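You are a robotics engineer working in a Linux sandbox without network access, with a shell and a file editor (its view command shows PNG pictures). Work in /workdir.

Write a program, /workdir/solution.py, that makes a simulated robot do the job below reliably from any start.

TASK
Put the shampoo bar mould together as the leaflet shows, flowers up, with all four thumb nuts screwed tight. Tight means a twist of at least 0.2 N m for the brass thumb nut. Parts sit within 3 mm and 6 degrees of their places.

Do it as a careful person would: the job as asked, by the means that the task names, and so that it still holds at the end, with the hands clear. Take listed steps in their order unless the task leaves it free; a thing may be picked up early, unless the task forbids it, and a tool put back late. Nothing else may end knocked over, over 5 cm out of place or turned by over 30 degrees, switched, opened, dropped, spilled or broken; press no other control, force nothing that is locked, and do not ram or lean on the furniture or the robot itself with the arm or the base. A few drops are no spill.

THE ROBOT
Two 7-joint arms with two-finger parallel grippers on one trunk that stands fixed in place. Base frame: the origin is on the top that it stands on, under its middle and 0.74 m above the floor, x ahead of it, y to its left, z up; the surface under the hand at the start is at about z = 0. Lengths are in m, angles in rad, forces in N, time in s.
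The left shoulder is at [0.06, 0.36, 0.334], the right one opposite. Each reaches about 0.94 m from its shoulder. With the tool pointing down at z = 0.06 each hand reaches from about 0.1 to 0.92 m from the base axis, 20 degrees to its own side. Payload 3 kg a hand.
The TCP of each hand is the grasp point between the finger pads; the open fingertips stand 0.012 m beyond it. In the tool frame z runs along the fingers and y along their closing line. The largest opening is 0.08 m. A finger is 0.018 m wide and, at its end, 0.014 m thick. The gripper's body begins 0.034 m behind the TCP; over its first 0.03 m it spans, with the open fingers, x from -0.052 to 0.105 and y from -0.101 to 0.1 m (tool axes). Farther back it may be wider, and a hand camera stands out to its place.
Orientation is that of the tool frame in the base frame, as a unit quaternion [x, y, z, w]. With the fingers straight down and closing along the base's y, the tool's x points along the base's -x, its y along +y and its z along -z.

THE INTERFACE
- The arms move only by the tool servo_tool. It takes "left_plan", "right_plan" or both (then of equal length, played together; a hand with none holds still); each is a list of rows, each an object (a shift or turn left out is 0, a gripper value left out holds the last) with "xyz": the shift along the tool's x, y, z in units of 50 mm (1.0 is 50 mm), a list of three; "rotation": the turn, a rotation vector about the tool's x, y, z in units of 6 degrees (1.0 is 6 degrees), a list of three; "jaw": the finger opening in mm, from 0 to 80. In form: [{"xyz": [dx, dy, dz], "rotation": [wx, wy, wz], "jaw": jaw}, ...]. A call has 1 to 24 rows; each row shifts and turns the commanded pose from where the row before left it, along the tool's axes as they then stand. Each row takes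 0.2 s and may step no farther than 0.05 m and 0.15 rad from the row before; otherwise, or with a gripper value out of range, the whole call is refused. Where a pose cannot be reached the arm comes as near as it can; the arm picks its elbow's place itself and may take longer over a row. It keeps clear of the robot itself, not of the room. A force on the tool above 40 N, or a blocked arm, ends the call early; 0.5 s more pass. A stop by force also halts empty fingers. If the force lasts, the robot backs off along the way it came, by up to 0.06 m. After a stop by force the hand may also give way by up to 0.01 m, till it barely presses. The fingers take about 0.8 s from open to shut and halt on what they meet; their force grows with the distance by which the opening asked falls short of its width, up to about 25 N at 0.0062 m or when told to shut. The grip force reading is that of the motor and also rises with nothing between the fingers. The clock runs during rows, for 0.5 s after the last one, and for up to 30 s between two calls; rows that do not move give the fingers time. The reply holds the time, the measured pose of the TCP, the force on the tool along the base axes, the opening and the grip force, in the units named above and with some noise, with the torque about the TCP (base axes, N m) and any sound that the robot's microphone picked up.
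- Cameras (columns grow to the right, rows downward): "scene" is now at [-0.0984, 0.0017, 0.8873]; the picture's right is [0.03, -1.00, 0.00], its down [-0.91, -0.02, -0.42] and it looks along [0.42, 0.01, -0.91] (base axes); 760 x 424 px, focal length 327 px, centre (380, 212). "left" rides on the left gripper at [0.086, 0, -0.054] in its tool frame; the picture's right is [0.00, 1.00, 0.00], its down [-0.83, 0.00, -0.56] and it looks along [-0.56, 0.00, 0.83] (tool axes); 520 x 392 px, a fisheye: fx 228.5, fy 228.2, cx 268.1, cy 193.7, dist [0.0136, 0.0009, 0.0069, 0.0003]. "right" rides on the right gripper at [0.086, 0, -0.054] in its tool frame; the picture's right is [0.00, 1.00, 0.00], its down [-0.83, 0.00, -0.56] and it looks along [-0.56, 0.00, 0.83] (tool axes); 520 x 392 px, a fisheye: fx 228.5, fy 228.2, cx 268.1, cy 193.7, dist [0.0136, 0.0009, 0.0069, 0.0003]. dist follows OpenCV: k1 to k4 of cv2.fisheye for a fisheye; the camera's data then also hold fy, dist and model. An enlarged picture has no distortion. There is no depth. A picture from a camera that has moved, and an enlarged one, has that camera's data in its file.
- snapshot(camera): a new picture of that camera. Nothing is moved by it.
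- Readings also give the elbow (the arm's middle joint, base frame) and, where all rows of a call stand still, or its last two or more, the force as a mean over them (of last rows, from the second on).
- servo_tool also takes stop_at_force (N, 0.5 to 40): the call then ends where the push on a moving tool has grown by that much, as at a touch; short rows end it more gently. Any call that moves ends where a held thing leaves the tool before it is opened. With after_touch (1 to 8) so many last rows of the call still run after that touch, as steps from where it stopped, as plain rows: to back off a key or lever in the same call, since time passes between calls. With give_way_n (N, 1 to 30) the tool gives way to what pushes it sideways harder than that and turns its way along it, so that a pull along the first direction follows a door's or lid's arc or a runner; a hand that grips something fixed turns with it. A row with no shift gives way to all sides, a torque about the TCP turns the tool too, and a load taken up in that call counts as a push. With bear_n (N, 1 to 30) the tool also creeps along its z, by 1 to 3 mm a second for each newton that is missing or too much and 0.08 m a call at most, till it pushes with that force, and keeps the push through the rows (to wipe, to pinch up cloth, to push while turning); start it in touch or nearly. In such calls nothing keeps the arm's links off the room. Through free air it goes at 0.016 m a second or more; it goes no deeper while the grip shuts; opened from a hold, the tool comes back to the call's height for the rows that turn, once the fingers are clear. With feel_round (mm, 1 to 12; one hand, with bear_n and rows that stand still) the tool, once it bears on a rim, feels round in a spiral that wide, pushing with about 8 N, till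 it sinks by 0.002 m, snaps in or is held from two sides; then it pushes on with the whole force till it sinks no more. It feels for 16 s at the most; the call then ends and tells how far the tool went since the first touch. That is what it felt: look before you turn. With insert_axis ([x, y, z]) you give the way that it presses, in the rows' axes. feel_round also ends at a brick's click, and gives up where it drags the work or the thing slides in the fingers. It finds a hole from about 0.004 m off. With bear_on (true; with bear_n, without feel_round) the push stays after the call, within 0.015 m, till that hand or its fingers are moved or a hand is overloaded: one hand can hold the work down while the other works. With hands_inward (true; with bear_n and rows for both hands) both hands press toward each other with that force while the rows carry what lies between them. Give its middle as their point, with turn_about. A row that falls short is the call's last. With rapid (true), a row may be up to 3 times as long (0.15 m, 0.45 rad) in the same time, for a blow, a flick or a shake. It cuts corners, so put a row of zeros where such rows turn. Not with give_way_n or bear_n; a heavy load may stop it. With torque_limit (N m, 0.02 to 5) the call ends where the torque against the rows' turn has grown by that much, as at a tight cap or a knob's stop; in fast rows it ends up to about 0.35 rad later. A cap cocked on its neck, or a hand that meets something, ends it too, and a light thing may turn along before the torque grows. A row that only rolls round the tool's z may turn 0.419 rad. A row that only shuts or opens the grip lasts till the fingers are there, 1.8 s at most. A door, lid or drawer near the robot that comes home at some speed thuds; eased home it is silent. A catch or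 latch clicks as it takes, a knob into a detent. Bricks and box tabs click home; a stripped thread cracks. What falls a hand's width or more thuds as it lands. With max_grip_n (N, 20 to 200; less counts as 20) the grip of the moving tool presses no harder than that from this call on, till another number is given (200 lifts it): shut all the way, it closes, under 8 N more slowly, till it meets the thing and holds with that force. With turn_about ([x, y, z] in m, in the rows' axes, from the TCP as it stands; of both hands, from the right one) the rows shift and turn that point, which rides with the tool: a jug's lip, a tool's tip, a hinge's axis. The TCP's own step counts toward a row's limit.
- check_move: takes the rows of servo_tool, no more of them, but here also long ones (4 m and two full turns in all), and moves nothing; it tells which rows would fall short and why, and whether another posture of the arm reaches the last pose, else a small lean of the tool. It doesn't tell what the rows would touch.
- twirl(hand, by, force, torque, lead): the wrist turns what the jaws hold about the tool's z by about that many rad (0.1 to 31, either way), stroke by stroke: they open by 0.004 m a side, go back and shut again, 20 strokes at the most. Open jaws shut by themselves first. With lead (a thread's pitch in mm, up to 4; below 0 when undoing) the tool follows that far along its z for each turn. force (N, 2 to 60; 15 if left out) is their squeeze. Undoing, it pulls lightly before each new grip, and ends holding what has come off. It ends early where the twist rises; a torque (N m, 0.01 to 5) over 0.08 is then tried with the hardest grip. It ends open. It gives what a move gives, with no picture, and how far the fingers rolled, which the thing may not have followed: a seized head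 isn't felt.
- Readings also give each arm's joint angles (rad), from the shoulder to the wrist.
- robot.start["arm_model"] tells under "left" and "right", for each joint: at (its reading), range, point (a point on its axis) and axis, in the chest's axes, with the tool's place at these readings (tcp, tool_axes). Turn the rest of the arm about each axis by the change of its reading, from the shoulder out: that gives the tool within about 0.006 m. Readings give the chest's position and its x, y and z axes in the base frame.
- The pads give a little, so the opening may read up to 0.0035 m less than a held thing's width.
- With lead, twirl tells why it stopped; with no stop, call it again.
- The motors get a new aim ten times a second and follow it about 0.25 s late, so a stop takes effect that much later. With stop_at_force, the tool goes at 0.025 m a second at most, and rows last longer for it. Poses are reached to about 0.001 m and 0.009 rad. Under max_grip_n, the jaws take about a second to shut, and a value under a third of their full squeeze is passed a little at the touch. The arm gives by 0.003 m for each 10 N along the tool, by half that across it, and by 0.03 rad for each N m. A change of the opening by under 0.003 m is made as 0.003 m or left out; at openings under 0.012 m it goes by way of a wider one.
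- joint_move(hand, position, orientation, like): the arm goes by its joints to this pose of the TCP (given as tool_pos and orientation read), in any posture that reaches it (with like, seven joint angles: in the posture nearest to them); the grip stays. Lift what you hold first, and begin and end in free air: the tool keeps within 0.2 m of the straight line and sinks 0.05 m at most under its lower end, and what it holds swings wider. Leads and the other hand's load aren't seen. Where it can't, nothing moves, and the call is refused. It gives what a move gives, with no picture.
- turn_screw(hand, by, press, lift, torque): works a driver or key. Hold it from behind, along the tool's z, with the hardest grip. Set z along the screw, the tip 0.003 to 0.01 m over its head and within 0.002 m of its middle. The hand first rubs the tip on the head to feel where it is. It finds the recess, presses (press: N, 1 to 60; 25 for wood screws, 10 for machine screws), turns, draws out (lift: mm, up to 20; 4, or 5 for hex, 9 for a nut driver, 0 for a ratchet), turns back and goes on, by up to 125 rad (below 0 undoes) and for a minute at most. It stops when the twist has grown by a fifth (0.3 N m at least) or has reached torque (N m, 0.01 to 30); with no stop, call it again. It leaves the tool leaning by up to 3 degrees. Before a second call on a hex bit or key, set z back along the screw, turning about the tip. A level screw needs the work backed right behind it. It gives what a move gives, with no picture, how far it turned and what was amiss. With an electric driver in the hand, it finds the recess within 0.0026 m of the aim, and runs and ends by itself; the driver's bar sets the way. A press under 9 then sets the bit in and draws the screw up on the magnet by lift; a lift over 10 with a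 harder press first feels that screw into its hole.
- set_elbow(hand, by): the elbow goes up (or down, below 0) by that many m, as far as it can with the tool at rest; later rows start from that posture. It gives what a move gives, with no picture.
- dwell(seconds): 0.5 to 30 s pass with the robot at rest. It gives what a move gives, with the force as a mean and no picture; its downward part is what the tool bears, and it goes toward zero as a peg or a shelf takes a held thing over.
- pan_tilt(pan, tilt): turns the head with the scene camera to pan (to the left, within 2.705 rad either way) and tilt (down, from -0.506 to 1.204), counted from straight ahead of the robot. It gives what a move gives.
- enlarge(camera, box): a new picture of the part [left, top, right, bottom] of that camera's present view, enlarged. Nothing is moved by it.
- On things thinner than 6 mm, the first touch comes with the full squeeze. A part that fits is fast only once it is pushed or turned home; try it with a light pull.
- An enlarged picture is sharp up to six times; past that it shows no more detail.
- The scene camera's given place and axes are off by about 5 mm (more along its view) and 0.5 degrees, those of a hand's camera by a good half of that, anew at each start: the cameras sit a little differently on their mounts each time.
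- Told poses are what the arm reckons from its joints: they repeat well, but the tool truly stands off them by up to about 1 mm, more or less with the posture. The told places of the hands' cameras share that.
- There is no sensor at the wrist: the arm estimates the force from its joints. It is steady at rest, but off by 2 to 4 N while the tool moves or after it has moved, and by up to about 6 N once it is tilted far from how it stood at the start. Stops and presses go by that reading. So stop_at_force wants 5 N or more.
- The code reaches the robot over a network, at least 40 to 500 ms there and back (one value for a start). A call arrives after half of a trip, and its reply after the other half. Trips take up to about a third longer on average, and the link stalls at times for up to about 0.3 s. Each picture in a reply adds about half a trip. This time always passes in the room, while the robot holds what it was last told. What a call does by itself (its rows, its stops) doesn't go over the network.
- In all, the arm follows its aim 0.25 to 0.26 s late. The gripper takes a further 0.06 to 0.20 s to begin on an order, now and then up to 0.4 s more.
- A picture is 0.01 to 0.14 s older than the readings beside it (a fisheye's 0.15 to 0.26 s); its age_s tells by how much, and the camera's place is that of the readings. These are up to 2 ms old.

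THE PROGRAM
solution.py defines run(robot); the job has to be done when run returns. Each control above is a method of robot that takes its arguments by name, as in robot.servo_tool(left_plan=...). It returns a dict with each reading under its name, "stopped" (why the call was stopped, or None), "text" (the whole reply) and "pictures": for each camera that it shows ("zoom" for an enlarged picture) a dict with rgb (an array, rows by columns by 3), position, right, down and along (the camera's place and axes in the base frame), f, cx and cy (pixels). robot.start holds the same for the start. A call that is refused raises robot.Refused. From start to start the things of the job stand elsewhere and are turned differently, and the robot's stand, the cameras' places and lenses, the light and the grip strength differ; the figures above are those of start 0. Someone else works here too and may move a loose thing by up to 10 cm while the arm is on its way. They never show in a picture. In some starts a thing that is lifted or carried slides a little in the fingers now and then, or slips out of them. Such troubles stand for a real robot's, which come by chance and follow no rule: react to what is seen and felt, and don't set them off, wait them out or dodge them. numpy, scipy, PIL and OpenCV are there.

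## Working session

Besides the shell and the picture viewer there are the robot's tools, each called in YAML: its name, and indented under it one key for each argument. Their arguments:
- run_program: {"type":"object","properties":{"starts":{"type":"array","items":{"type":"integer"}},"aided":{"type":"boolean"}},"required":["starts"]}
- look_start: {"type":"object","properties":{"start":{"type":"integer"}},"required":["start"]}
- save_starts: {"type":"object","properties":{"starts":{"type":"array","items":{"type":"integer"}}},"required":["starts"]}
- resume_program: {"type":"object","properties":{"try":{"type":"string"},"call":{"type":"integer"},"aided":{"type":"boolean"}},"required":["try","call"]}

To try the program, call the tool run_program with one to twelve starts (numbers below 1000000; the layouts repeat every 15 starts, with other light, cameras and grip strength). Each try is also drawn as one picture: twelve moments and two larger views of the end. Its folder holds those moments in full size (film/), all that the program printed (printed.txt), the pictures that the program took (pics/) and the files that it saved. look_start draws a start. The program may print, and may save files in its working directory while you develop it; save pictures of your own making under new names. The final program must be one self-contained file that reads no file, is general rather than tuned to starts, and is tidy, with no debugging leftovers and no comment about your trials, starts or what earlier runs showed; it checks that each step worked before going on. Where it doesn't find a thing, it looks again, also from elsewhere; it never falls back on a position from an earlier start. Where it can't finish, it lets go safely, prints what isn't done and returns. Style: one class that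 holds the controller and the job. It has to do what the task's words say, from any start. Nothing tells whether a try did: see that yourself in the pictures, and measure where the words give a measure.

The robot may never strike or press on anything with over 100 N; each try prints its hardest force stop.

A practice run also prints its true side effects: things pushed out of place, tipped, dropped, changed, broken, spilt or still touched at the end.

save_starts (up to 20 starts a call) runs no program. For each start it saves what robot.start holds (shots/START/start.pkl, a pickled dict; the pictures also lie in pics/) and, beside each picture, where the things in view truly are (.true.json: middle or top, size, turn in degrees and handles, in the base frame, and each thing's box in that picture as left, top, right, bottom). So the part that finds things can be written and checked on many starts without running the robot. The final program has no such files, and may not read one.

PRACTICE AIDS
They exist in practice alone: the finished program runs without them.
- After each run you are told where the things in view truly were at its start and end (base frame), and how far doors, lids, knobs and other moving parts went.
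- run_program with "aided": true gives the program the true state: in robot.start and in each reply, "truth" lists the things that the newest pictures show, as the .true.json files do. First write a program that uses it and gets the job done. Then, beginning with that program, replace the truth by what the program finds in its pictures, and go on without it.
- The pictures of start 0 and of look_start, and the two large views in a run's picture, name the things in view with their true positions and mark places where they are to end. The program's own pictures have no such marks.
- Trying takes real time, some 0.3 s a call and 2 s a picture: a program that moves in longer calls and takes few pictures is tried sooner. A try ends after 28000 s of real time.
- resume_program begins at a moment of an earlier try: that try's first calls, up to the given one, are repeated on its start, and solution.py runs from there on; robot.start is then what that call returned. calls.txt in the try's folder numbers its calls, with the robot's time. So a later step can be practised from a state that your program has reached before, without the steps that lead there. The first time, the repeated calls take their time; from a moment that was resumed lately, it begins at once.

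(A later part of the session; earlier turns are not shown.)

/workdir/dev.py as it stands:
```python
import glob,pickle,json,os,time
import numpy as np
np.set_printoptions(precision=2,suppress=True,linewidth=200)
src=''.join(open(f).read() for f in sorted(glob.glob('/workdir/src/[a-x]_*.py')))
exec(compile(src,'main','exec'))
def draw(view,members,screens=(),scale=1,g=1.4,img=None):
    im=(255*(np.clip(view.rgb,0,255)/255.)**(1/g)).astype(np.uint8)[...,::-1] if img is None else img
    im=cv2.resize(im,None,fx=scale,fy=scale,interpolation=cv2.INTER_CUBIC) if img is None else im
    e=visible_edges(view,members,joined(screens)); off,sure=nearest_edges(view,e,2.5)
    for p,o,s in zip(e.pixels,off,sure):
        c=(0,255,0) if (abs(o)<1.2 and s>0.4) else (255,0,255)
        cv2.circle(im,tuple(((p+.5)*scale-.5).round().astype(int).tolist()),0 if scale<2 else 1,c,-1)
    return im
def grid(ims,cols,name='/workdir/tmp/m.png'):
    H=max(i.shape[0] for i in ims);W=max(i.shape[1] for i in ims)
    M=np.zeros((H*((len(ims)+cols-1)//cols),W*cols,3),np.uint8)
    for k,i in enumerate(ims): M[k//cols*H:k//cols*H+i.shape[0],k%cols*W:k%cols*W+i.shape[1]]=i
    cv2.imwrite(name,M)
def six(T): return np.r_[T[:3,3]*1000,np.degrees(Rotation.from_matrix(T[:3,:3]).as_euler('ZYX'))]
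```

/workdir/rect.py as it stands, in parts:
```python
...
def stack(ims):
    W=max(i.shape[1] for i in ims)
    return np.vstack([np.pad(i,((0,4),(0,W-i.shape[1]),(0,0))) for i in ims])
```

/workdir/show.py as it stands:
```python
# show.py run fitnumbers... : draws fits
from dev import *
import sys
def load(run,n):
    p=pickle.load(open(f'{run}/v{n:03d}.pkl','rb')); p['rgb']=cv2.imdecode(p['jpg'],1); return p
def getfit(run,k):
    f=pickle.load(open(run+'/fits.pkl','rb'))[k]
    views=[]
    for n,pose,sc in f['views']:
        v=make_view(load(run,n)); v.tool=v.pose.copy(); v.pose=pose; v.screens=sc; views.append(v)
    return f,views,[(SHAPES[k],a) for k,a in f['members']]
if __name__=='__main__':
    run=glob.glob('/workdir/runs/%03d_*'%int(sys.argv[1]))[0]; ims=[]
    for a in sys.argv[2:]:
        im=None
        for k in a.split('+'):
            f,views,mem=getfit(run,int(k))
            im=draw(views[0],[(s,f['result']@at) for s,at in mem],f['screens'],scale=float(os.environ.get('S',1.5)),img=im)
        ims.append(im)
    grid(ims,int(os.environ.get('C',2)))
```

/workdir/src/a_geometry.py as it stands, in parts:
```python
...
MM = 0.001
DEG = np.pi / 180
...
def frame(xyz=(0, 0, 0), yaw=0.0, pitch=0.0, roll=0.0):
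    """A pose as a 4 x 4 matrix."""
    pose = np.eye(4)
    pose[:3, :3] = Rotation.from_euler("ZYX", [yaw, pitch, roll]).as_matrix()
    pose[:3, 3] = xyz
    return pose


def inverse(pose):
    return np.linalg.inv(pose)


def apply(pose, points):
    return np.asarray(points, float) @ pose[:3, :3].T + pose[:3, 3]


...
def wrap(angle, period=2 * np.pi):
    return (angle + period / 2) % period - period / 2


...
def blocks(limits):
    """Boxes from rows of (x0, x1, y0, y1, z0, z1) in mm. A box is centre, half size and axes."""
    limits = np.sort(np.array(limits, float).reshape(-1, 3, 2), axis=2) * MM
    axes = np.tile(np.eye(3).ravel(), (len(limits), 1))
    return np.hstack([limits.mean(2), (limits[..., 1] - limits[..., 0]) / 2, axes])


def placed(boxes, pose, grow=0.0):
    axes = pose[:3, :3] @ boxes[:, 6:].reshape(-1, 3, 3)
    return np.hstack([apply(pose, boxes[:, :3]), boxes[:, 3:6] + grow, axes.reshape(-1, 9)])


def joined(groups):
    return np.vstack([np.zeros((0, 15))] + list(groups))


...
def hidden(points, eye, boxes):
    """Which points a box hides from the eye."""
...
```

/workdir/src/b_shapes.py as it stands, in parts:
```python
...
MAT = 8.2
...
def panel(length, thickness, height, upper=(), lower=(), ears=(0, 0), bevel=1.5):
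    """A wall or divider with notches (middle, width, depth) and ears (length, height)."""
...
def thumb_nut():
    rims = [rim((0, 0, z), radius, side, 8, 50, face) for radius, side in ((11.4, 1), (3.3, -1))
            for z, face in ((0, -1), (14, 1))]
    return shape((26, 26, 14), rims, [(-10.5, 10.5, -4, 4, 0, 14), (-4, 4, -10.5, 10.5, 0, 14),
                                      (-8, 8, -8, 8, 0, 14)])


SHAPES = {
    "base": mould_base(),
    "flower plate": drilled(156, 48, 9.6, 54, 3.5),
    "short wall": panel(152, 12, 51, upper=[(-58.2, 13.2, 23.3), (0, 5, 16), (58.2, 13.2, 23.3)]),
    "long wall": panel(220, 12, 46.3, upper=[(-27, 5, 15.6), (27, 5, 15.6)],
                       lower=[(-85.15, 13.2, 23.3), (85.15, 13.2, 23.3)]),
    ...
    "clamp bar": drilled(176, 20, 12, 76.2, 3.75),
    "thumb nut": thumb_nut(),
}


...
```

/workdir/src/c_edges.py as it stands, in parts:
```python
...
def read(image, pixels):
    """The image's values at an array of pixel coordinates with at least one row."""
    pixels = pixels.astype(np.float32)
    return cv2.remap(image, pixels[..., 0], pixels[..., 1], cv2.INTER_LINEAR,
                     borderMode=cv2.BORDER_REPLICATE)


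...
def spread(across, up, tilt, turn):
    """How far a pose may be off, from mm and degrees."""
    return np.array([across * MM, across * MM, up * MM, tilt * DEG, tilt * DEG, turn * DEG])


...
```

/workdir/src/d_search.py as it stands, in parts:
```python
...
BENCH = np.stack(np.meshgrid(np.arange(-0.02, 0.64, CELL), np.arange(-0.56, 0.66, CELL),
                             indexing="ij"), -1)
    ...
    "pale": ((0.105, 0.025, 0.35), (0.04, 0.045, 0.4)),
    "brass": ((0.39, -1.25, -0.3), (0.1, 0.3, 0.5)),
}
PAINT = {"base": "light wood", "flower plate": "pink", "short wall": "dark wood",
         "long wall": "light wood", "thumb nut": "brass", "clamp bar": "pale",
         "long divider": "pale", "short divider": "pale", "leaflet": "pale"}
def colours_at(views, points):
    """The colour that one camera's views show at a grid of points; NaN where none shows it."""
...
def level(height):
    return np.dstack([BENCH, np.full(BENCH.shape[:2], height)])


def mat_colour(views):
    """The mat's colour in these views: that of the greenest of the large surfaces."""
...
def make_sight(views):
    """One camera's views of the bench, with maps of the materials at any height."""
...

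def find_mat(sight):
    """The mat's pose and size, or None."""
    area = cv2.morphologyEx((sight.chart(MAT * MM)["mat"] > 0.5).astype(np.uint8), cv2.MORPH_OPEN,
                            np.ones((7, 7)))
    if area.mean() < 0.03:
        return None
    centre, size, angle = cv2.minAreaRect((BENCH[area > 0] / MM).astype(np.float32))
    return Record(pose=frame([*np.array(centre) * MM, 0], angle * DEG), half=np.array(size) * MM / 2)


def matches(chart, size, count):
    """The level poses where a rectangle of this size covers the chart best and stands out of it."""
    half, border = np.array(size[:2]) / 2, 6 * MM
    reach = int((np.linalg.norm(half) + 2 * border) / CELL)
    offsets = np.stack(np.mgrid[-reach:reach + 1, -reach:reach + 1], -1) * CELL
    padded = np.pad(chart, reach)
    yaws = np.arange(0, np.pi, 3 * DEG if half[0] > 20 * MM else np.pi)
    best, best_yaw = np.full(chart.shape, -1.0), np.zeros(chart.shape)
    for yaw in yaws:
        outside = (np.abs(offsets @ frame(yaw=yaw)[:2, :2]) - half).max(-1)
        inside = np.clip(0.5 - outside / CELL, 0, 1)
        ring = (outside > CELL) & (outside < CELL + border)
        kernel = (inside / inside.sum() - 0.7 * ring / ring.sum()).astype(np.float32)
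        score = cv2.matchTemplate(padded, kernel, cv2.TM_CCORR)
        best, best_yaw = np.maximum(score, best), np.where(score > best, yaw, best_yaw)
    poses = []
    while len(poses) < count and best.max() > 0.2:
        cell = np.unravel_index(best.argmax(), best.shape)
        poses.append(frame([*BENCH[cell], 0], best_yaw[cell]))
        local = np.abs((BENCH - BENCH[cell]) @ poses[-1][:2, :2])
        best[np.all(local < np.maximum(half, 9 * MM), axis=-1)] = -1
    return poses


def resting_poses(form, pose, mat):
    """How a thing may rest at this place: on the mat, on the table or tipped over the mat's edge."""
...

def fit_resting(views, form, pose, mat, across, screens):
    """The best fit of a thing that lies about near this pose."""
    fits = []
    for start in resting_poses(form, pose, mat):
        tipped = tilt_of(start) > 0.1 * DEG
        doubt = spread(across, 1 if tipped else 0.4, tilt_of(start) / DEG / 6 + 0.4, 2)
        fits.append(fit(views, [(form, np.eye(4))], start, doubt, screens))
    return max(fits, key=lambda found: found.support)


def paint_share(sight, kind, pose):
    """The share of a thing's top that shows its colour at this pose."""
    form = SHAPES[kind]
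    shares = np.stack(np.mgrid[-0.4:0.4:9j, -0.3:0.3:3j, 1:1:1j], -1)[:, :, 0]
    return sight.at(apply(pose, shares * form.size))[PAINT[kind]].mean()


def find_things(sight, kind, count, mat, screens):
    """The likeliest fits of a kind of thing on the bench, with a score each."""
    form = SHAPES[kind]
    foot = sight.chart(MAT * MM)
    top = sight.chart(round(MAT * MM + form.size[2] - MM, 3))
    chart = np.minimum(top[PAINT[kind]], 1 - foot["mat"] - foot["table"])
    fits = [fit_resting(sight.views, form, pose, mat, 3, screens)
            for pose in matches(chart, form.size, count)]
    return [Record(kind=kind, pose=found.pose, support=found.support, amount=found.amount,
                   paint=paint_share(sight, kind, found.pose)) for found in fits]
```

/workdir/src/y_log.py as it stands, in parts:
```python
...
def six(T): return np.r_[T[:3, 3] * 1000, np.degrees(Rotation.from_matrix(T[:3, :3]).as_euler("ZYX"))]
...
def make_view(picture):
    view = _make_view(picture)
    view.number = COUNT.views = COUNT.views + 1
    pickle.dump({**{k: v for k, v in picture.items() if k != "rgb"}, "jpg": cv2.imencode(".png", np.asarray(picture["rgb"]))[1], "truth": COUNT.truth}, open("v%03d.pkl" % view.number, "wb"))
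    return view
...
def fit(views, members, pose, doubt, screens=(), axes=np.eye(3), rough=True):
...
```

View /workdir/tmp/m.png

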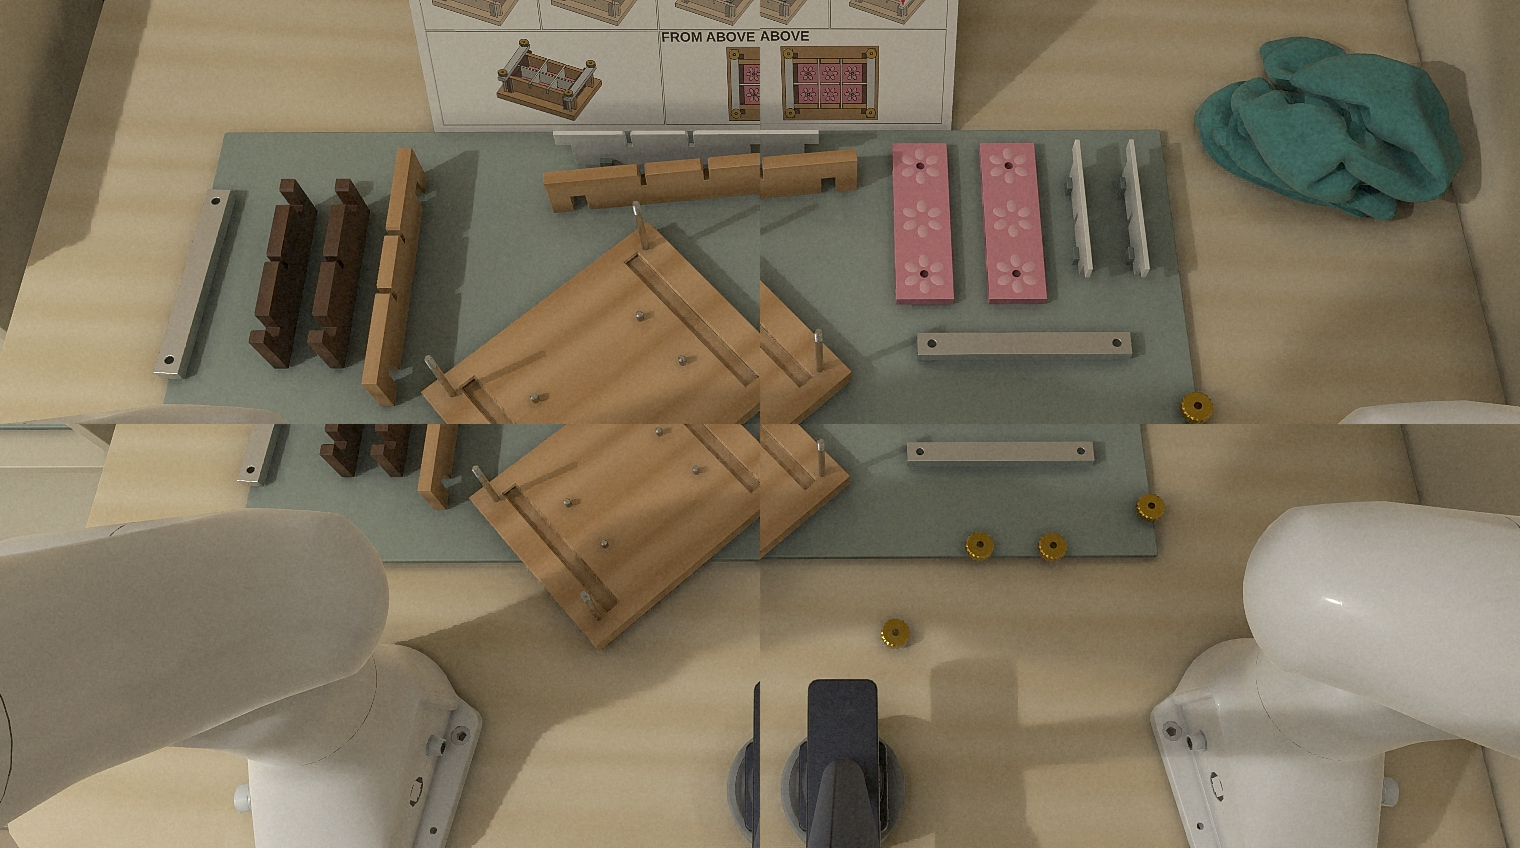

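```bash
cd /workdir && python t10.py 2>&1 | head -14; grep -h -A2 "twirl" runs/01[23]*/log.txt | cut -c1-420 | head -60
```

```text
G [ -1.39 -11.07   4.7   -0.41  -0.13  -0.74] 106 16 bias [ 0.06 -0.08] maxdev [0.71 0.51] sup 0.92 0.97 0.77 0.85 0.84 0.76 0.97 0.82 0.85 0.86 0.90 0.92 0.46 0.75 0.78 0.88
G [-5.78 -0.5   3.78 -0.26 -0.04  0.1 ] 107 16 bias [ 0.02 -0.04] maxdev [1.13 0.95] sup 0.96 0.97 0.79 0.89 0.84 0.82 0.96 0.77 0.88 0.86 0.89 0.94 0.84 0.95 0.68 0.79
G [ 7.63  4.55  1.15  0.4  -0.44  0.22] 108 16 bias [ 0.08 -0.13] maxdev [0.56 0.56] sup 0.89 0.93 0.67 0.89 0.83 0.76 0.96 0.76 0.82 0.87 0.74 0.89 0.81 0.77 0.73 0.77
G [ 0.88  1.85 -2.46 -0.21  0.01 -0.15] 109 16 bias [ 0.04 -0.03] maxdev [3.   1.78] sup 0.93 0.99 0.86 0.92 0.90 0.84 0.98 0.88 0.90 0.92 0.93 0.93 0.94 0.80 0.84 0.73
G [ 0.27 -1.36 -1.51 -0.14 -0.06 -0.77] 111 16 bias [-0.72  3.51] maxdev [3.39 4.51] sup 0.83 0.99 0.83 0.88 0.86 0.47 0.98 0.84 0.87 0.48 0.83 0.89 0.80 0.75 0.79 0.78
G [ 0.05 -5.73 -2.98  0.36  0.25 -0.2 ] 112 16 bias [0.1  0.03] maxdev [1.42 2.38] sup 0.89 0.96 0.73 0.85 0.86 0.79 0.97 0.79 0.80 0.84 0.81 0.90 0.74 0.83 0.67 0.76
G [17.4   7.8  -3.01 -0.02 -1.06  0.6 ] 113 16 bias [-0.12 -1.66] maxdev [2.72 1.71] sup 0.97 0.99 0.85 0.93 0.91 0.88 0.90 0.87 0.91 0.92 0.87 0.93 0.89 0.89 0.19 0.85
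G [ 6.16  2.66 -0.28  0.26 -0.46  0.25] 114 16 bias [ 0.11 -0.02] maxdev [0.91 1.27] sup 0.94 0.98 0.77 0.87 0.88 0.89 0.97 0.82 0.86 0.88 0.77 0.94 0.91 0.82 0.84 0.84
G [ 2.95 -1.81 -1.04  0.11  0.35 -0.12] 115 16 bias [ 0.06 -0.01] maxdev [2.12 3.34] sup 0.90 0.95 0.69 0.82 0.85 0.79 0.82 0.77 0.78 0.84 0.82 0.90 0.74 0.81 0.66 0.75
G [ 2.67  4.47 -4.63 -0.01  0.04  0.01] 116 16 bias [-0.02 -0.01] maxdev [0.71 0.79] sup 0.89 0.97 0.77 0.86 0.85 0.85 0.97 0.82 0.83 0.86 0.82 0.91 0.74 0.78 0.68 0.82
G [-0.97  0.41  1.38  0.32  0.06 -0.03] 117 16 bias [ 0.07 -0.05] maxdev [0.58 1.46] sup 0.93 0.98 0.76 0.85 0.86 0.92 0.95 0.79 0.83 0.87 0.84 0.93 0.81 0.78 0.54 0.81
G [ 3.56 -2.13 -1.16 -0.15 -0.1  -0.21] 119 16 bias [ 0.06 -0.02] maxdev [2.67 4.66] sup 0.94 0.98 0.84 0.91 0.90 0.46 0.98 0.87 0.90 0.91 0.98 0.92 0.86 0.66 0.81 0.87
mat [(72, 74, 63), (65, 63, 52), (75, 78, 65), (70, 68, 55), (76, 69, 52), (72, 68, 53), (65, 65, 51), (74, 74, 58), (51, 50, 38), (77, 74, 58), (64, 60, 46), (76, 75, 62)]
mat            [-0.  0. -0.] min [-0.   -0.01 -0.  ] max [0.   0.02 0.  ] within [0.01 0.02 0.2 ]
  297 521.2s twirl r [421.9 154.8 104.  -74.2  -0.    0.3] w 39.4 F [-0.1 -0.4  0.2] T [0.12, 0.01, 0.01] {'by': 31, 'force': 15, 'torque': 0.35, 'lead': 1} 
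      | fingers rolled: 18.151 / strokes: 7
  299 582.6s twirl r [421.9 155.3 102.2 -75.    0.1  -0.5] w 38.5 F [0.9 0.  0.4] T [0.14, 0.09, 0.05] {'by': 31, 'force': 15, 'torque': 0.35, 'lead': 1} 
      | fingers rolled: 15.708 / strokes: 6
  301 637.7s twirl r [422.3 154.3 100.6  94.9   0.1   0.3] w 38.3 F [-0.3 -1.9 -0.1] T [0.3, 0.02, 0.03] {'by': 31, 'force': 15, 'torque': 0.35, 'lead': 1} STOP the twist at the wrist rose to the torque asked for
      | fingers rolled: 7.261 / strokes: 6 / stopped: the twist at the wrist rose to the torque asked for
  303 639.1s servo r [422.3 154.3 100.6  94.9   0.1   0.3] w 38.3 F [-0.3 -2.   0.1] T [0.31, 0.02, 0.03]  
--
  323 733.4s twirl l [385.8   6.8 107.   86.    0.7   0.5] w 39.4 F [-0.1 -0.2 -1.8] T [0.11, 0.01, 0.33] {'by': 31, 'force': 15, 'torque': 0.35, 'lead': 1} 
      | fingers rolled: 18.85 / strokes: 7
  325 803.8s twirl l [384.2   5.8 104.4 140.3   0.1   0.9] w 38.3 F [-0.6  1.1 -1.6] T [-0.18, 0.0, -0.01] {'by': 31, 'force': 15, 'torque': 0.35, 'lead': 1} STOP it turns too hard, or the strokes slip, at about 0.26 N m
      | fingers rolled: 14.416 / strokes: 7 / stopped: it turns too hard, or the strokes slip, at about 0.26 N m
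  327 805.2s servo l [384.2   5.8 104.4 140.3   0.1   0.9] w 38.3 F [-0.4  1.2 -1.5] T [-0.18, -0.01, -0.01]  
--
  270 464.4s twirl l [371.1  21.4 101.6 116.1  -0.3  -0.7] w 38.5 F [-0.1 -0.6 -0.9] T [0.06, -0.16, -0.08] {'by': 31, 'force': 15, 'torque': 0.35, 'lead': 1} 
      | fingers rolled: 16.755 / strokes: 6
  REFUSED twirl was refused: the controller broke the call off; the robot may have moved
MISHAP twirl was refused: the controller broke the call off; the robot may have moved [('brass thumb nut', [0.097, -0.019, 0.007], -63.0, 0), ('brass thumb nut', [0.371, 0.021, 0.097], 44.0, 0), ('brass thumb nut', [0.273, -0.324, 0.007], -179.0, 0), ('brass thumb nut', [0.164, -0.176, 0.007], 29.0, 0)]
FILL thumb nut filled 11 real 1154 s
  272 532.1s servo l [371.3  21.3  99.6  75.5  -0.2  -1. ] w 46.5 F [-0.3  0.6  0.4] T [-0.17, -0.31, -0.07]  
--
  278 452.8s twirl r [190.9  96.1 110.4 -57.2   0.4   1. ] w 38.0 F [-0.9  1.  -0.9] T [-0.17, -0.33, 0.1] {'by': 31, 'force': 15, 'torque': 0.35, 'lead': 1} 
      | fingers rolled: 17.802 / strokes: 7
  280 517.3s twirl r [190.9  95.4 107.6 -57.4   0.1   0.2] w 38.0 F [-0.4 -0.3 -0.8] T [0.01, -0.07, -0.02] {'by': 31, 'force': 15, 'torque': 0.35, 'lead': 1} 
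      | fingers rolled: 15.708 / strokes: 6
  282 578.9s twirl r [191.2  94.6 106.3 -20.7  -0.4   0.2] w 38.0 F [ 0.3  0.2 -0.4] T [-0.01, -0.13, 0.08] {'by': 31, 'force': 15, 'torque': 0.35, 'lead': 1} STOP the twist at the wrist rose to the torque asked for
      | fingers rolled: 11.868 / strokes: 6 / stopped: the twist at the wrist rose to the torque asked for
  284 580.2s servo r [191.2  94.7 106.3 -20.7  -0.4   0.2] w 40.9 F [ 0.1  0.1 -0.6] T [0.0, -0.15, 0.06]  
--
  334 720.2s twirl r [257.3 231.7 104.6 143.5  -0.6   0.1] w 38.3 F [-1.4 -1.2 -0.7] T [0.12, -0.19, 0.03] {'by': 31, 'force': 15, 'torque': 0.35, 'lead': 1} 
      | fingers rolled: 10.996 / strokes: 8
  336 785.4s twirl r [256.9 231.9 101.  -36.5   0.4   0.9] w 38.6 F [-0.5 -0.6  0.2] T [-0.01, -0.13, 0.06] {'by': 31, 'force': 15, 'torque': 0.35, 'lead': 1} 
      | fingers rolled: 18.85 / strokes: 7
  REFUSED twirl was refused: the controller broke the call off; the robot may have moved
MISHAP twirl was refused: the controller broke the call off; the robot may have moved [('brass thumb nut', [0.191, 0.095, 0.093], 127.0, 0), ('brass thumb nut', [0.257, 0.232, 0.095], 72.0, 0), ('brass thumb nut', [0.242, -0.226, 0.015], 79.0, 0), ('brass thumb nut', [0.096, -0.159, 0.007], 34.0, 0)]
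FILL thumb nut filled 12 real 1598 s
  338 851.7s servo r [257.6 232.   99.9  80.8  -1.2  -0.2] w 46.2 F [-2.1 -0.3 -2. ] T [0.01, -0.29, 0.09]  
--
  REFUSED twirl was refused: the controller broke the call off; the robot may have moved
MISHAP twirl was refused: the controller broke the call off; the robot may have moved [('brass thumb nut', [0.231, 0.159, 0.112], 81.0, 1), ('brass thumb nut', [0.172, -0.134, 0.007], 0.0, 0), ('brass thumb nut', [0.279, -0.339, 0.015], 39.0, 0), ('brass thumb nut', [0.119, -0.213, 0.007], 18.0, 0)]
FILL thumb nut filled 11 real 684 s
  285 521.1s servo r [231.3 157.9 207.4 -59.1   0.8  -0.5] w 38.6 F [ 0.6  1.3 -2.1] T [-0.11, 0.07, -0.21]  
--
  360 592.1s twirl r [218.   36.9 105.  -29.4  -0.2   0.6] w 38.4 F [ 0.5 -0.2 -1.9] T [-0.06, 0.01, 0.1] {'by': 31, 'force': 15, 'torque': 0.35, 'lead': 1} 
      | fingers rolled: 17.977 / strokes: 7
  362 653.0s twirl r [217.3  37.4 102.3 -30.   -0.4   0.1] w 38.4 F [-3.  -0.4 -2.3] T [0.0, -0.33, 0.09] {'by': 31, 'force': 15, 'torque': 0.35, 'lead': 1} 
      | fingers rolled: 15.708 / strokes: 6
  364 718.0s twirl r [217.7  37.  100.7 -30.   -0.2   0.1] w 38.4 F [-0.2  0.  -2.8] T [-0.01, -0.01, 0.02] {'by': 31, 'force': 15, 'torque': 0.35, 'lead': 1} 
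      | fingers rolled: 15.708 / strokes: 6
  366 757.1s twirl r [217.9  37.  100.7  38.5   0.2   0.1] w 40.3 F [-1.5 -1.1  0. ] T [0.03, -0.14, -0.01] {'by': 31, 'force': 15, 'torque': 0.35, 'lead': 1} STOP the twist at the wrist rose to the torque asked for
      | fingers rolled: 4.398 / strokes: 4 / stopped: the twist at the wrist rose to the torque asked for
  368 758.3s servo r [217.9  37.  100.7  38.5   0.2   0.1] w 40.3 F [-1.6 -1.   0. ] T [0.03, -0.2, -0.04]  
--
  406 877.2s twirl r [215.4 189.6 112.4 -39.6   0.7   0.5] w 38.4 F [-0.8 -0.8 -2.6] T [0.01, -0.08, 0.04] {'by': 31, 'force': 15, 'torque': 0.35, 'lead': 1} 
      | fingers rolled: 18.151 / strokes: 7
  408 940.1s twirl r [214.6 189.1 112.9 -40.5   0.4   0.5] w 38.4 F [-0.9 -0.8 -3.3] T [-0.01, -0.03, 0.09] {'by': 31, 'force': 15, 'torque': 0.35, 'lead': 1} 
      | fingers rolled: 15.708 / strokes: 6
  410 1001.9s twirl r [215.1 187.9 114.5 -41.5   1.    0.6] w 38.4 F [-0.4 -0.3 -2.7] T [-0.01, -0.04, 0.11] {'by': 31, 'force': 15, 'torque': 0.35, 'lead': 1} 
      | fingers rolled: 15.708 / strokes: 6
  412 1063.1s twirl r [214.7 188.3 115.7 -42.1   1.1   1.2] w 38.4 F [-0.1 -3.1 -0.8] T [0.27, -0.07, -0.01] {'by': 31, 'force': 15, 'torque': 0.35, 'lead': 1} 
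```

```bash
cd /workdir && tail -75 runs/013_start0/log.txt | cut -c1-260; python - <<'E'
import json
t=json.load(open('shots/0/pics/000_scene.true.json'))
print(t.keys())
for x in t['things']: print({k:v for k,v in x.items() if k not in('box',)})
E
```

```text
  280 432.7s servo l [ 208.9  125.   210.2 -103.6   11.8    0.1] w 33.7 F [ 1.4  1.7 -2.2] T [-0.1, 0.2, -0.06]  
  281 435.6s joint l [420.3 410.8 594.6   9.8   0.   -0.3] w 33.7 F [ 0.8 -1.2  0.5] T [0.24, 0.01, 0.03]  
  282 438.4s joint r [268.8 -44.5 209.6  75.   -0.   -0.3] w 25.7 F [-1.  -0.6  1.8] T [0.26, -0.11, -0.04]  
  283 440.2s servo r [269.  -44.8  82.5  75.   -0.   -0.2] w 47.7 F [-0.3 -1.4  0.3] T [0.25, -0.01, 0.03]  
    fit#125 v[72] thumb nut [269.4 -45.3   7.8  -5.   -0.   -0. ] d [ 0.4 -0.3 -0.2 -0.  -0.   0. ] sup 0.58 n 67 truth-est [-0.4  0.3  0.2] yaw -0.0 tilt 0
  285 442.2s servo r [268.8 -45.4  47.4  75.   -0.   -0.2] w 39.6 F [-1.1 -1.4  2. ] T [0.25, 0.01, 0.09]  
  286 444.2s servo r [269.3 -44.9  22.4  75.   -0.   -0.2] w 39.6 F [-0.1 -1.6 -0.1] T [0.19, 0.01, 0.12] {'stop_at_force': 8} 
  287 445.4s servo r [269.3 -45.   22.5  75.   -0.   -0.2] w 24.9 F [-0.3 -1.5  0. ] T [0.16, 0.01, 0.12]  
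  288 446.7s servo r [269.1 -45.3  37.3  75.   -0.   -0.2] w 24.9 F [ 0.4 -0.9 -0.3] T [0.22, 0.14, -0.09] {'stop_at_force': 15} 
  289 447.9s servo r [269.  -45.5  82.   75.   -0.   -0.2] w 24.9 F [-0.2 -1.2 -1.2] T [0.18, 0.13, 0.01]  
  290 449.3s servo r [269.2 -45.5 210.2  75.   -0.1  -0.2] w 24.9 F [-1.4 -1.2 -0.7] T [0.29, -0.01, -0.18]  
  291 451.7s joint r [422.4 154.9 209.7  66.3  -0.1   0.1] w 24.9 F [-0.9 -0.5  1.6] T [0.1, -0.02, 0.09]  
    fit#126 v[73] base [306.5 104.8   7.6 166.1  -0.1  -0. ] d [-0.6  0.3 -0.6  0.   0.1 -0.2] sup 0.81 n 851 truth-est [ 0.5  0.2 35.7] yaw -0.1 tilt 0
    fit#127 v[73] thumb nut [423.  155.1 194.4 -13.7   0.3  -0.4] d [-0.5 -0.5  0.8 -0.1  0.5  0. ] sup 0.72 n 62 truth-est [-0.1 -0.2  0.6] yaw -0.3 tilt 0
  293 454.0s servo r [421.2 154.8 120.2  66.3  -0.4  -0.1] w 24.9 F [-1.   0.3 -0.9] T [0.09, -0.04, 0.03]  
    fit#128 v[74] base [306.7 105.2   8.  166.2  -0.1   0. ] d [ 0.2  0.4 -0.2 -0.   0.1  0. ] sup 0.82 n 640 truth-est [ 0.2 -0.2 35.2] yaw -0.2 tilt 0
    fit#129 v[74] thumb nut [422.  155.2 104.8 -13.7   0.2  -0.2] d [-0.1 -0.   0.1 -0.   0.1  0. ] sup 0.71 n 62 truth-est [-1.  -0.2  1.2] yaw -0.3 tilt 0
  295 455.6s servo r [421.  154.8 117.5  66.3  -0.4   0. ] w 24.9 F [-1.4 -0.9 -0.7] T [0.1, -0.13, 0.06]  
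  296 458.1s servo r [421.9 155.  106.9  66.3  -0.4   0. ] w 24.9 F [-0.2  0.4  1. ] T [0.06, -0.08, 0.14] {'stop_at_force': 5} STOP stopped in row 8 (right hand): the force on the tool changed by as much as was asked; the commanded pose now lies on the row's 
  297 521.2s twirl r [421.9 154.8 104.  -74.2  -0.    0.3] w 39.4 F [-0.1 -0.4  0.2] T [0.12, 0.01, 0.01] {'by': 31, 'force': 15, 'torque': 0.35, 'lead': 1} 
      | fingers rolled: 18.151 / strokes: 7
  299 582.6s twirl r [421.9 155.3 102.2 -75.    0.1  -0.5] w 38.5 F [0.9 0.  0.4] T [0.14, 0.09, 0.05] {'by': 31, 'force': 15, 'torque': 0.35, 'lead': 1} 
      | fingers rolled: 15.708 / strokes: 6
  301 637.7s twirl r [422.3 154.3 100.6  94.9   0.1   0.3] w 38.3 F [-0.3 -1.9 -0.1] T [0.3, 0.02, 0.03] {'by': 31, 'force': 15, 'torque': 0.35, 'lead': 1} STOP the twist at the wrist rose to the torque asked for
      | fingers rolled: 7.261 / strokes: 6 / stopped: the twist at the wrist rose to the torque asked for
  303 639.1s servo r [422.3 154.3 100.6  94.9   0.1   0.3] w 38.3 F [-0.3 -2.   0.1] T [0.31, 0.02, 0.03]  
  304 640.7s servo r [422.2 153.9 161.2  94.9   0.1   0.3] w 38.3 F [-0.5 -0.1 -0.3] T [0.1, 0.04, 0.02]  
    fit#130 v[78] base [307.  105.    8.3 166.   -0.1   0.1] d [ 0.2 -0.2  0.1 -0.1  0.1 -0.2] sup 0.79 n 1114 truth-est [ 0.  -1.  34.9] yaw 0.0 tilt 0
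FILL thumb nut filled 12 real 1542 s
TAKE thumb nut [ 121. -136.    0.   20.    0.    0.] left grip [  0.    0.   14.5 -80.    0.    0. ] roll 0 cost 5.0 open 40/40 drop 0.0
  306 643.6s servo r [422.4 154.  209.7  94.9   0.1   0.3] w 38.3 F [-1.3  0.5 -0.1] T [0.1, -0.16, -0.08]  
  307 646.9s joint r [ 420.9 -409.6  593.8   -9.9    0.     0. ] w 38.3 F [ 0.8  0.  -0.2] T [0.12, 0.1, 0.09]  
  308 650.3s joint l [ 120.6 -135.7  209.1  -60.1    0.2    0. ] w 33.7 F [1.5 0.6 0.1] T [0.01, 0.03, 0.08]  
  309 652.1s servo l [ 121.1 -135.8   74.5  -60.1    0.2    0. ] w 47.5 F [-0.4 -0.2 -0.3] T [0.1, -0.04, 0.08]  
    fit#131 v[79] thumb nut [ 121.5 -135.7   -0.2   20.     0.1    0.1] d [ 0.5  0.3 -0.2  0.   0.1  0. ] sup 0.58 n 67 truth-est [-0.5 -0.3  0.2] yaw -0.0 tilt 0
  311 654.1s servo l [ 121.4 -135.6   39.3  -60.1    0.2    0. ] w 39.6 F [ 1.7  0.5 -0.1] T [0.01, 0.11, 0.1]  
  312 655.9s servo l [ 121.3 -136.4   14.1  -60.     0.3   -0. ] w 39.6 F [ 0.7 -0.3  0.2] T [0.05, 0.06, 0.16] {'stop_at_force': 8} 
  313 657.2s servo l [ 121.5 -135.3   14.4  -60.1    0.1   -0.1] w 24.9 F [1.4 0.2 0.3] T [0.01, 0.04, 0.14]  
  314 658.8s servo l [ 121.  -136.1   29.3  -60.1    0.1   -0.1] w 24.9 F [ 0.   0.1 -3.1] T [0.08, -0.04, 0.02] {'stop_at_force': 15} 
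  315 660.0s servo l [ 121.3 -135.5   74.7  -60.     0.3   -0. ] w 24.9 F [ 0.4  0.  -2.8] T [0.06, -0.01, -0.04]  
  316 661.6s servo l [ 121.  -135.5  209.9  -60.1    0.2    0. ] w 24.9 F [ 0.  -0.5 -2.4] T [0.21, -0.11, 0.12]  
  317 664.2s joint l [386.2   7.4 209.8 -93.6   0.1  -0.2] w 24.9 F [ 0.9  0.8 -1.6] T [-0.16, 0.09, -0.01]  
    fit#132 v[80] base [307.5 104.9   8.  166.3   0.2   0.1] d [ 0.5 -0.1 -0.2 -0.1 -0.1  0.3] sup 0.79 n 859 truth-est [-0.4 -0.9 35.3] yaw -0.3 tilt 0
    fit#133 v[80] thumb nut [385.8   6.3 195.2 -13.7   0.3   0.2] d [-1.1 -0.3  0.1 -0.   0.3 -0. ] sup 0.68 n 63 truth-est [0.2 0.7 0.8] yaw -0.3 tilt 0
  319 666.6s servo l [386.6   8.5 119.8 -93.8  -0.4   0.3] w 24.9 F [ 0.9  0.9 -0.4] T [-0.12, 0.13, 0.02]  
    fit#134 v[81] base [307.7 104.9   8.1 166.3   0.2   0.1] d [ 0.2 -0.  -0.1 -0.1 -0.2 -0.1] sup 0.78 n 638 truth-est [-0.7 -0.9 35.1] yaw -0.3 tilt 0
    fit#135 v[81] thumb nut [386.3   7.4 105.3 -13.7  -0.3   0. ] d [ 0.  -0.  -0.  -0.   0.1  0. ] sup 0.67 n 63 truth-est [-0.3  0.6  0.7] yaw -0.3 tilt 1
  321 668.1s servo l [386.4   8.6 117.5 -93.6  -0.4   0.3] w 24.9 F [ 1.3  1.  -0.2] T [-0.16, 0.11, -0.01]  
  322 670.1s servo l [386.9   8.  110.1 -93.6  -0.4   0.3] w 24.9 F [1.3 0.5 0.3] T [0.04, 0.15, 0.03] {'stop_at_force': 5} STOP stopped in row 6 (left hand): the force on the tool changed by as much as was asked; the commanded pose now lies on the row's line,
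  323 733.4s twirl l [385.8   6.8 107.   86.    0.7   0.5] w 39.4 F [-0.1 -0.2 -1.8] T [0.11, 0.01, 0.33] {'by': 31, 'force': 15, 'torque': 0.35, 'lead': 1} 
      | fingers rolled: 18.85 / strokes: 7
  325 803.8s twirl l [384.2   5.8 104.4 140.3   0.1   0.9] w 38.3 F [-0.6  1.1 -1.6] T [-0.18, 0.0, -0.01] {'by': 31, 'force': 15, 'torque': 0.35, 'lead': 1} STOP it turns too hard, or the strokes slip, at about 0.26 N m
      | fingers rolled: 14.416 / strokes: 7 / stopped: it turns too hard, or the strokes slip, at about 0.26 N m
  327 805.2s servo l [384.2   5.8 104.4 140.3   0.1   0.9] w 38.3 F [-0.4  1.2 -1.5] T [-0.18, -0.01, -0.01]  
  328 806.7s servo l [384.6   6.4 164.1 140.4   0.1   0.9] w 38.3 F [ 0.6  0.7 -1.5] T [-0.14, 0.1, 0.02]  
    fit#136 v[84] base [305.8 105.9   7.9 165.5   0.1   0. ] d [-1.9  1.  -0.3 -0.1 -0.1 -0.8] sup 0.73 n 688 truth-est [ 0.2 -1.9 35.4] yaw 0.5 tilt 0
FILL thumb nut filled 13 real 1026 s
TAKE thumb nut [ 240. -320.    0.  108.    0.    0.] left grip [  0.    0.   14.5 140.    0.    0. ] roll 0 cost 5.1 open 40/40 drop 0.0
  330 810.4s servo l [384.2   5.4 209.  140.3   0.1   0.9] w 38.3 F [ 0.5 -0.1 -1.5] T [0.06, -0.04, -0.11]  
  REFUSED joint_move was refused: it found no way there; nothing moved
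MISHAP joint_move was refused: it found no way there; nothing moved [('brass thumb nut', [0.421, 0.153, 0.093], 169.0, 0), ('brass thumb nut', [0.384, 0.006, 0.094], 176.0, 0), ('brass thumb nut', [0.24, -0.32, 0.007], 108.0, 0), ('brass thumb nut', [0.125, -0
FILL thumb nut filled 13 real 10 s
  331 815.5s joint l [420.4 409.7 594.2  10.1  -0.    0.2] w 38.3 F [ 0.5  1.4 -1.8] T [-0.14, -0.02, -0.05]  
TAKE thumb nut [ 240. -320.    0.  108.    0.    0.] left grip [  0.    0.   14.5 140.    0.    0. ] roll 0 cost 5.4 open 40/40 drop 0.0
  REFUSED joint_move was refused: it found no way there; nothing moved
MISHAP joint_move was refused: it found no way there; nothing moved [('brass thumb nut', [0.421, 0.153, 0.093], 169.0, 0), ('brass thumb nut', [0.384, 0.006, 0.094], 176.0, 0), ('brass thumb nut', [0.24, -0.32, 0.007], 108.0, 0), ('brass thumb nut', [0.125, -0
FILL thumb nut filled 13 real 6 s
TAKE thumb nut [ 240. -320.    0.  108.    0.    0.] left grip [  0.    0.   14.5 140.    0.    0. ] roll 0 cost 5.4 open 40/40 drop 0.0
  REFUSED joint_move was refused: it found no way there; nothing moved
MISHAP joint_move was refused: it found no way there; nothing moved [('brass thumb nut', [0.421, 0.153, 0.093], 169.0, 0), ('brass thumb nut', [0.384, 0.006, 0.094], 176.0, 0), ('brass thumb nut', [0.24, -0.32, 0.007], 108.0, 0), ('brass thumb nut', [0.125, -0
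FILL thumb nut filled 13 real 7 s
TAKE thumb nut [ 240. -320.    0.  108.    0.    0.] left grip [  0.    0.   14.5 140.    0.    0. ] roll 0 cost 5.4 open 40/40 drop 0.0
  REFUSED joint_move was refused: it found no way there; nothing moved
MISHAP joint_move was refused: it found no way there; nothing moved [('brass thumb nut', [0.421, 0.153, 0.093], 169.0, 0), ('brass thumb nut', [0.384, 0.006, 0.094], 176.0, 0), ('brass thumb nut', [0.24, -0.32, 0.007], 108.0, 0), ('brass thumb nut', [0.125, -0
FILL thumb nut filled 13 real 6 s
dict_keys(['time_s', 'things'])
{'name': 'mould base', 'centre': [0.307, 0.104, 0.053], 'size': [0.236, 0.19, 0.09], 'yaw': 167.0, 'tilt': 0, 'foot_top_z': [0.008, 0.098]}
{'name': 'flower plate', 'centre': [0.428, -0.07, 0.013], 'size': [0.156, 0.048, 0.01], 'yaw': 0.0, 'tilt': 0, 'foot_top_z': [0.008, 0.018]}
{'name': 'short wall', 'centre': [0.368, 0.372, 0.034], 'size': [0.152, 0.012, 0.051], 'yaw': 0.0, 'tilt': 0, 'foot_top_z': [0.008, 0.059]}
{'name': 'long wall', 'centre': [0.368, 0.28, 0.031], 'size': [0.22, 0.012, 0.046], 'yaw': 0.0, 'tilt': 0, 'foot_top_z': [0.008, 0.055]}
{'name': 'short divider', 'centre': [0.428, -0.205, 0.026], 'size': [0.128, 0.004, 0.035], 'yaw': 0.0, 'tilt': 0, 'foot_top_z': [0.008, 0.043]}
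{'name': 'clamp bar', 'centre': [0.458, 0.498, 0.014], 'size': [0.176, 0.02, 0.012], 'yaw': -18.0, 'tilt': 0, 'foot_top_z': [0.008, 0.02]}
{'name': 'flower plate', 'centre': [0.428, -0.148, 0.013], 'size': [0.156, 0.048, 0.01], 'yaw': 0.0, 'tilt': 0, 'foot_top_z': [0.008, 0.018]}
{'name': 'short wall', 'centre': [0.368, 0.418, 0.034], 'size': [0.152, 0.012, 0.051], 'yaw': 0.0, 'tilt': 0, 'foot_top_z': [0.008, 0.059]}
{'name': 'long wall', 'centre': [0.368, 0.326, 0.031], 'size': [0.22, 0.012, 0.046], 'yaw': 0.0, 'tilt': 0, 'foot_top_z': [0.008, 0.055]}
{'name': 'short divider', 'centre': [0.428, -0.252, 0.026], 'size': [0.128, 0.004, 0.035], 'yaw': 0.0, 'tilt': 0, 'foot_top_z': [0.008, 0.043]}
{'name': 'clamp bar', 'centre': [0.308, -0.15, 0.014], 'size': [0.176, 0.02, 0.012], 'yaw': -90.0, 'tilt': 0, 'foot_top_z': [0.008, 0.02]}
{'name': 'long divider', 'centre': [0.493, 0.11, 0.031], 'size': [0.182, 0.004, 0.046], 'yaw': -90.0, 'tilt': 0, 'foot_top_z': [0.008, 0.054]}
{'name': 'brass thumb nut', 'centre': [0.269, -0.045, 0.015], 'size': [0.026, 0.025, 0.014], 'yaw': -5.0, 'tilt': 0, 'foot_top_z': [0.008, 0.022]}
{'name': 'brass thumb nut', 'centre': [0.121, -0.136, 0.007], 'size': [0.026, 0.025, 0.014], 'yaw': 20.0, 'tilt': 0, 'foot_top_z': [0.0, 0.014]}
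{'name': 'brass thumb nut', 'centre': [0.24, -0.32, 0.007], 'size': [0.026, 0.025, 0.014], 'yaw': 108.0, 'tilt': 0, 'foot_top_z': [0.0, 0.014]}
{'name': 'brass thumb nut', 'centre': [0.125, -0.241, 0.007], 'size': [0.026, 0.025, 0.014], 'yaw': 83.0, 'tilt': 0, 'foot_top_z': [0.0, 0.014]}
```

```bash
cd /workdir && cp -r src tmp/src_013 && python - <<'E'
import re
p='src/d_search.py'
s=open(p).read()
i=s.index('def find_mat(sight):'); j=s.index('def matches(')
s=s[:i]+'''def find_patch(sight, material, height):
    """A box of this height round all that shows a material, its x pointing ahead, or None."""
    area = cv2.morphologyEx((sight.chart(MAT * MM)[material] > 0.5).astype(np.uint8), cv2.MORPH_OPEN,
                            np.ones((9, 9)))
    count, labels, stats, _ = cv2.connectedComponentsWithStats(area)
    if count < 2:
        return None
    sizes = stats[:, cv2.CC_STAT_AREA] * (np.arange(count) > 0)
    points = BENCH[(sizes > 0.1 * sizes.max())[labels]]
    yaw = wrap(cv2.minAreaRect((points / MM).astype(np.float32))[2], 90) * DEG
    local = points @ frame(yaw=yaw)[:2, :2]
    low, high = local.min(0), local.max(0)
    pose, half = frame(yaw=yaw) @ frame([*(low + high) / 2, 0]), (high - low) / 2
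    limits = np.r_[np.outer(half, [-1, 1]).ravel() / MM, 0, height]
    return Record(pose=pose, half=half, boxes=placed(blocks(limits), pose))


'''+s[j:]
i=s.index('def find_things(')
s=s[:i]+'''def find_things(sight, kind, count, mat, known, robot, members=None):
    """The poses where a kind of thing is seen among the known boxes, the surest first."""
    form = SHAPES[kind]
    height = round(MAT * MM + min(0.7 * form.size[2], 0.03), 3)
    foot = sight.chart(MAT * MM)
    chart = np.minimum(sight.chart(height)[PAINT[kind]], 1 - foot["mat"] - foot["table"])
    cover = joined([known, robot]) if PAINT[kind] == "pale" else known
    shown = chart > 0.1
    chart[shown] *= ~hidden(level(height)[shown], sight.views[0].pose[:3, 3], cover)
    fits = [fit_resting(sight.views, members or [(form, np.eye(4))], pose @ frame(yaw=turn), mat, 5, [known])
            for pose in matches(chart, form.size, count) for turn in ((0,))]
    return [Record(kind=kind, pose=found.pose, support=found.support, amount=found.amount, by=found.by_axis,
                   paint=paint_share(sight, kind, found.pose)) for found in fits]
'''
s=s.replace('''def fit_resting(views, form, pose, mat, across, screens):''','''def fit_resting(views, members, pose, mat, across, screens):''')
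s=s.replace('for start in resting_poses(form, pose, mat):','for start in resting_poses(members[0][0], pose, mat):').replace('fit(views, [(form, np.eye(4))], start, doubt, screens)','fit(views, members, start, doubt, screens)')
s=s.replace('''    "brass": (''','''    "cloth": ((-0.9, -0.05, -0.2), (0.25, 0.08, 0.5)),
    "brass": (''')
open(p,'w').write(s)
p='src/b_shapes.py'
s=open(p).read()
s=s.replace('''    "thumb nut": thumb_nut(),
''','''    "thumb nut": thumb_nut(),
    "leaflet": panel(430, 1, 305),
''')
open(p,'w').write(s)
E
cat > t14.py <<'E'
from show import *
C=pickle.load(open('tmp/colours.pkl','rb'))
ims=[]
for run in sorted(glob.glob('runs/014_*')):
    views=[make_view(load(run,n)) for n in range(1,6)]
    G=C[run]['G']
    for v in views: v.pose=inverse(G)@v.pose
    s=make_sight(views[1:]); mat=find_patch(s,'mat',MAT); cl=find_patch(s,'cloth',50)
    guess=mat.pose@frame([mat.half[0],0,0],90*DEG,0,30*DEG)
    r=fit(views,[(SHAPES['leaflet'],np.eye(4))],guess,spread(10,0.5,1,1))
    c=colours_at(views[1:],apply(mat.pose,np.stack(np.mgrid[0.13:0.18:9j,-0.6:-0.53:9j,0.02:0.02:1j],-1)[:,:,0]))-mat_colour(views[1:])
    print(run[-3:],six(mat.pose)[[0,1,3]],mat.half*2000,'leaf',six(inverse(mat.pose)@r.pose),'%.2f'%r.support,np.nanmedian(c,(0,1)),cl and (six(cl.pose)[[0,1,3]],cl.half*2000))
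    if run[-3:] in('106','113'): ims+= [draw(views[0],[(SHAPES['leaflet'],r.pose)]),draw(views[4],[(SHAPES['leaflet'],r.pose)])]
grid(ims,2)
E
python t14.py
```

```text
106 [367. 110.   0.] [318. 796.] leaf [168.91  -2.56  -3.68  90.41  -0.56  27.77] 0.82 [-0.5   0.05 -0.24] (array([ 532.19, -446.07,  -19.65]), array([182.03, 235.44]))
107 [317. 110.   0.] [318. 796.] leaf [167.46  -3.39  -2.78  90.63  -0.97  28.03] 0.81 [-0.51  0.06 -0.09] (array([ 480.08, -446.81,  -23.96]), array([180.73, 233.73]))
108 [367. 110.   0.] [318. 796.] leaf [168.45  -2.9   -3.02  90.5   -0.6   28.08] 0.79 [-0.5   0.05 -0.26] (array([ 532.62, -445.86,  -19.65]), array([182.7 , 234.76]))
109 [366. 111.   0.] [316. 798.] leaf [169.43  -2.91  -3.09  89.81   0.13  28.31] 0.85 [-0.5   0.05 -0.22] (array([ 532.43, -445.92,  -20.14]), array([182.64, 234.53]))
111 [365. 118.   0.] [314. 796.] leaf [169.08   1.81  -5.84  89.88   0.06  25.5 ] 0.80 [-0.5   0.05 -0.24] (array([ 528.14, -433.3 ,  -20.56]), array([178.14, 229.4 ]))
112 [367. 113.   0.] [318. 802.] leaf [169.01  -5.66  -3.65  90.3   -0.42  27.81] 0.82 [-0.5   0.05 -0.22] (array([ 532.56, -445.88,  -19.8 ]), array([182.68, 234.69]))
113 [367.   9.   0.] [318. 798.] leaf [167.68  -2.89  -2.1   89.89   0.27  28.63] 0.85 [-0.5   0.02 -0.29] (array([ 534., -494.,    0.]), array([192., 132.]))
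114 [366. 110.   0.] [316. 796.] leaf [169.7   -2.17  -3.44  90.03  -0.01  27.97] 0.80 [-0.5   0.05 -0.24] (array([ 532.51, -446.18,  -19.65]), array([182.7 , 235.44]))
115 [366.  11.   0.] [316. 798.] leaf [170.26  -4.35  -3.49  90.41  -0.58  27.45] 0.78 [-0.53  0.02 -0.29] (array([ 534., -492.,    0.]), array([192., 136.]))
116 [376.35 108.03  -0.2 ] [318.59 800.39] leaf [170.07  -3.14  -3.58  89.84   0.16  27.89] 0.83 [-0.5   0.05 -0.27] (array([ 532.79, -446.55,  -20.56]), array([182.58, 235.02]))
117 [367. 110.   0.] [318. 796.] leaf [168.85  -2.46  -3.51  90.04  -0.14  27.81] 0.82 [-0.5   0.05 -0.21] (array([ 532.45, -446.2 ,  -19.8 ]), array([182.68, 235.37]))
119 [367. 115.   0.] [318. 806.] leaf [169.17  -7.29  -3.84  90.27  -0.47  27.56] 0.84 [-0.5   0.05 -0.25] (array([ 532.2 , -445.11,  -19.8 ]), array([182.53, 235.9 ]))
```

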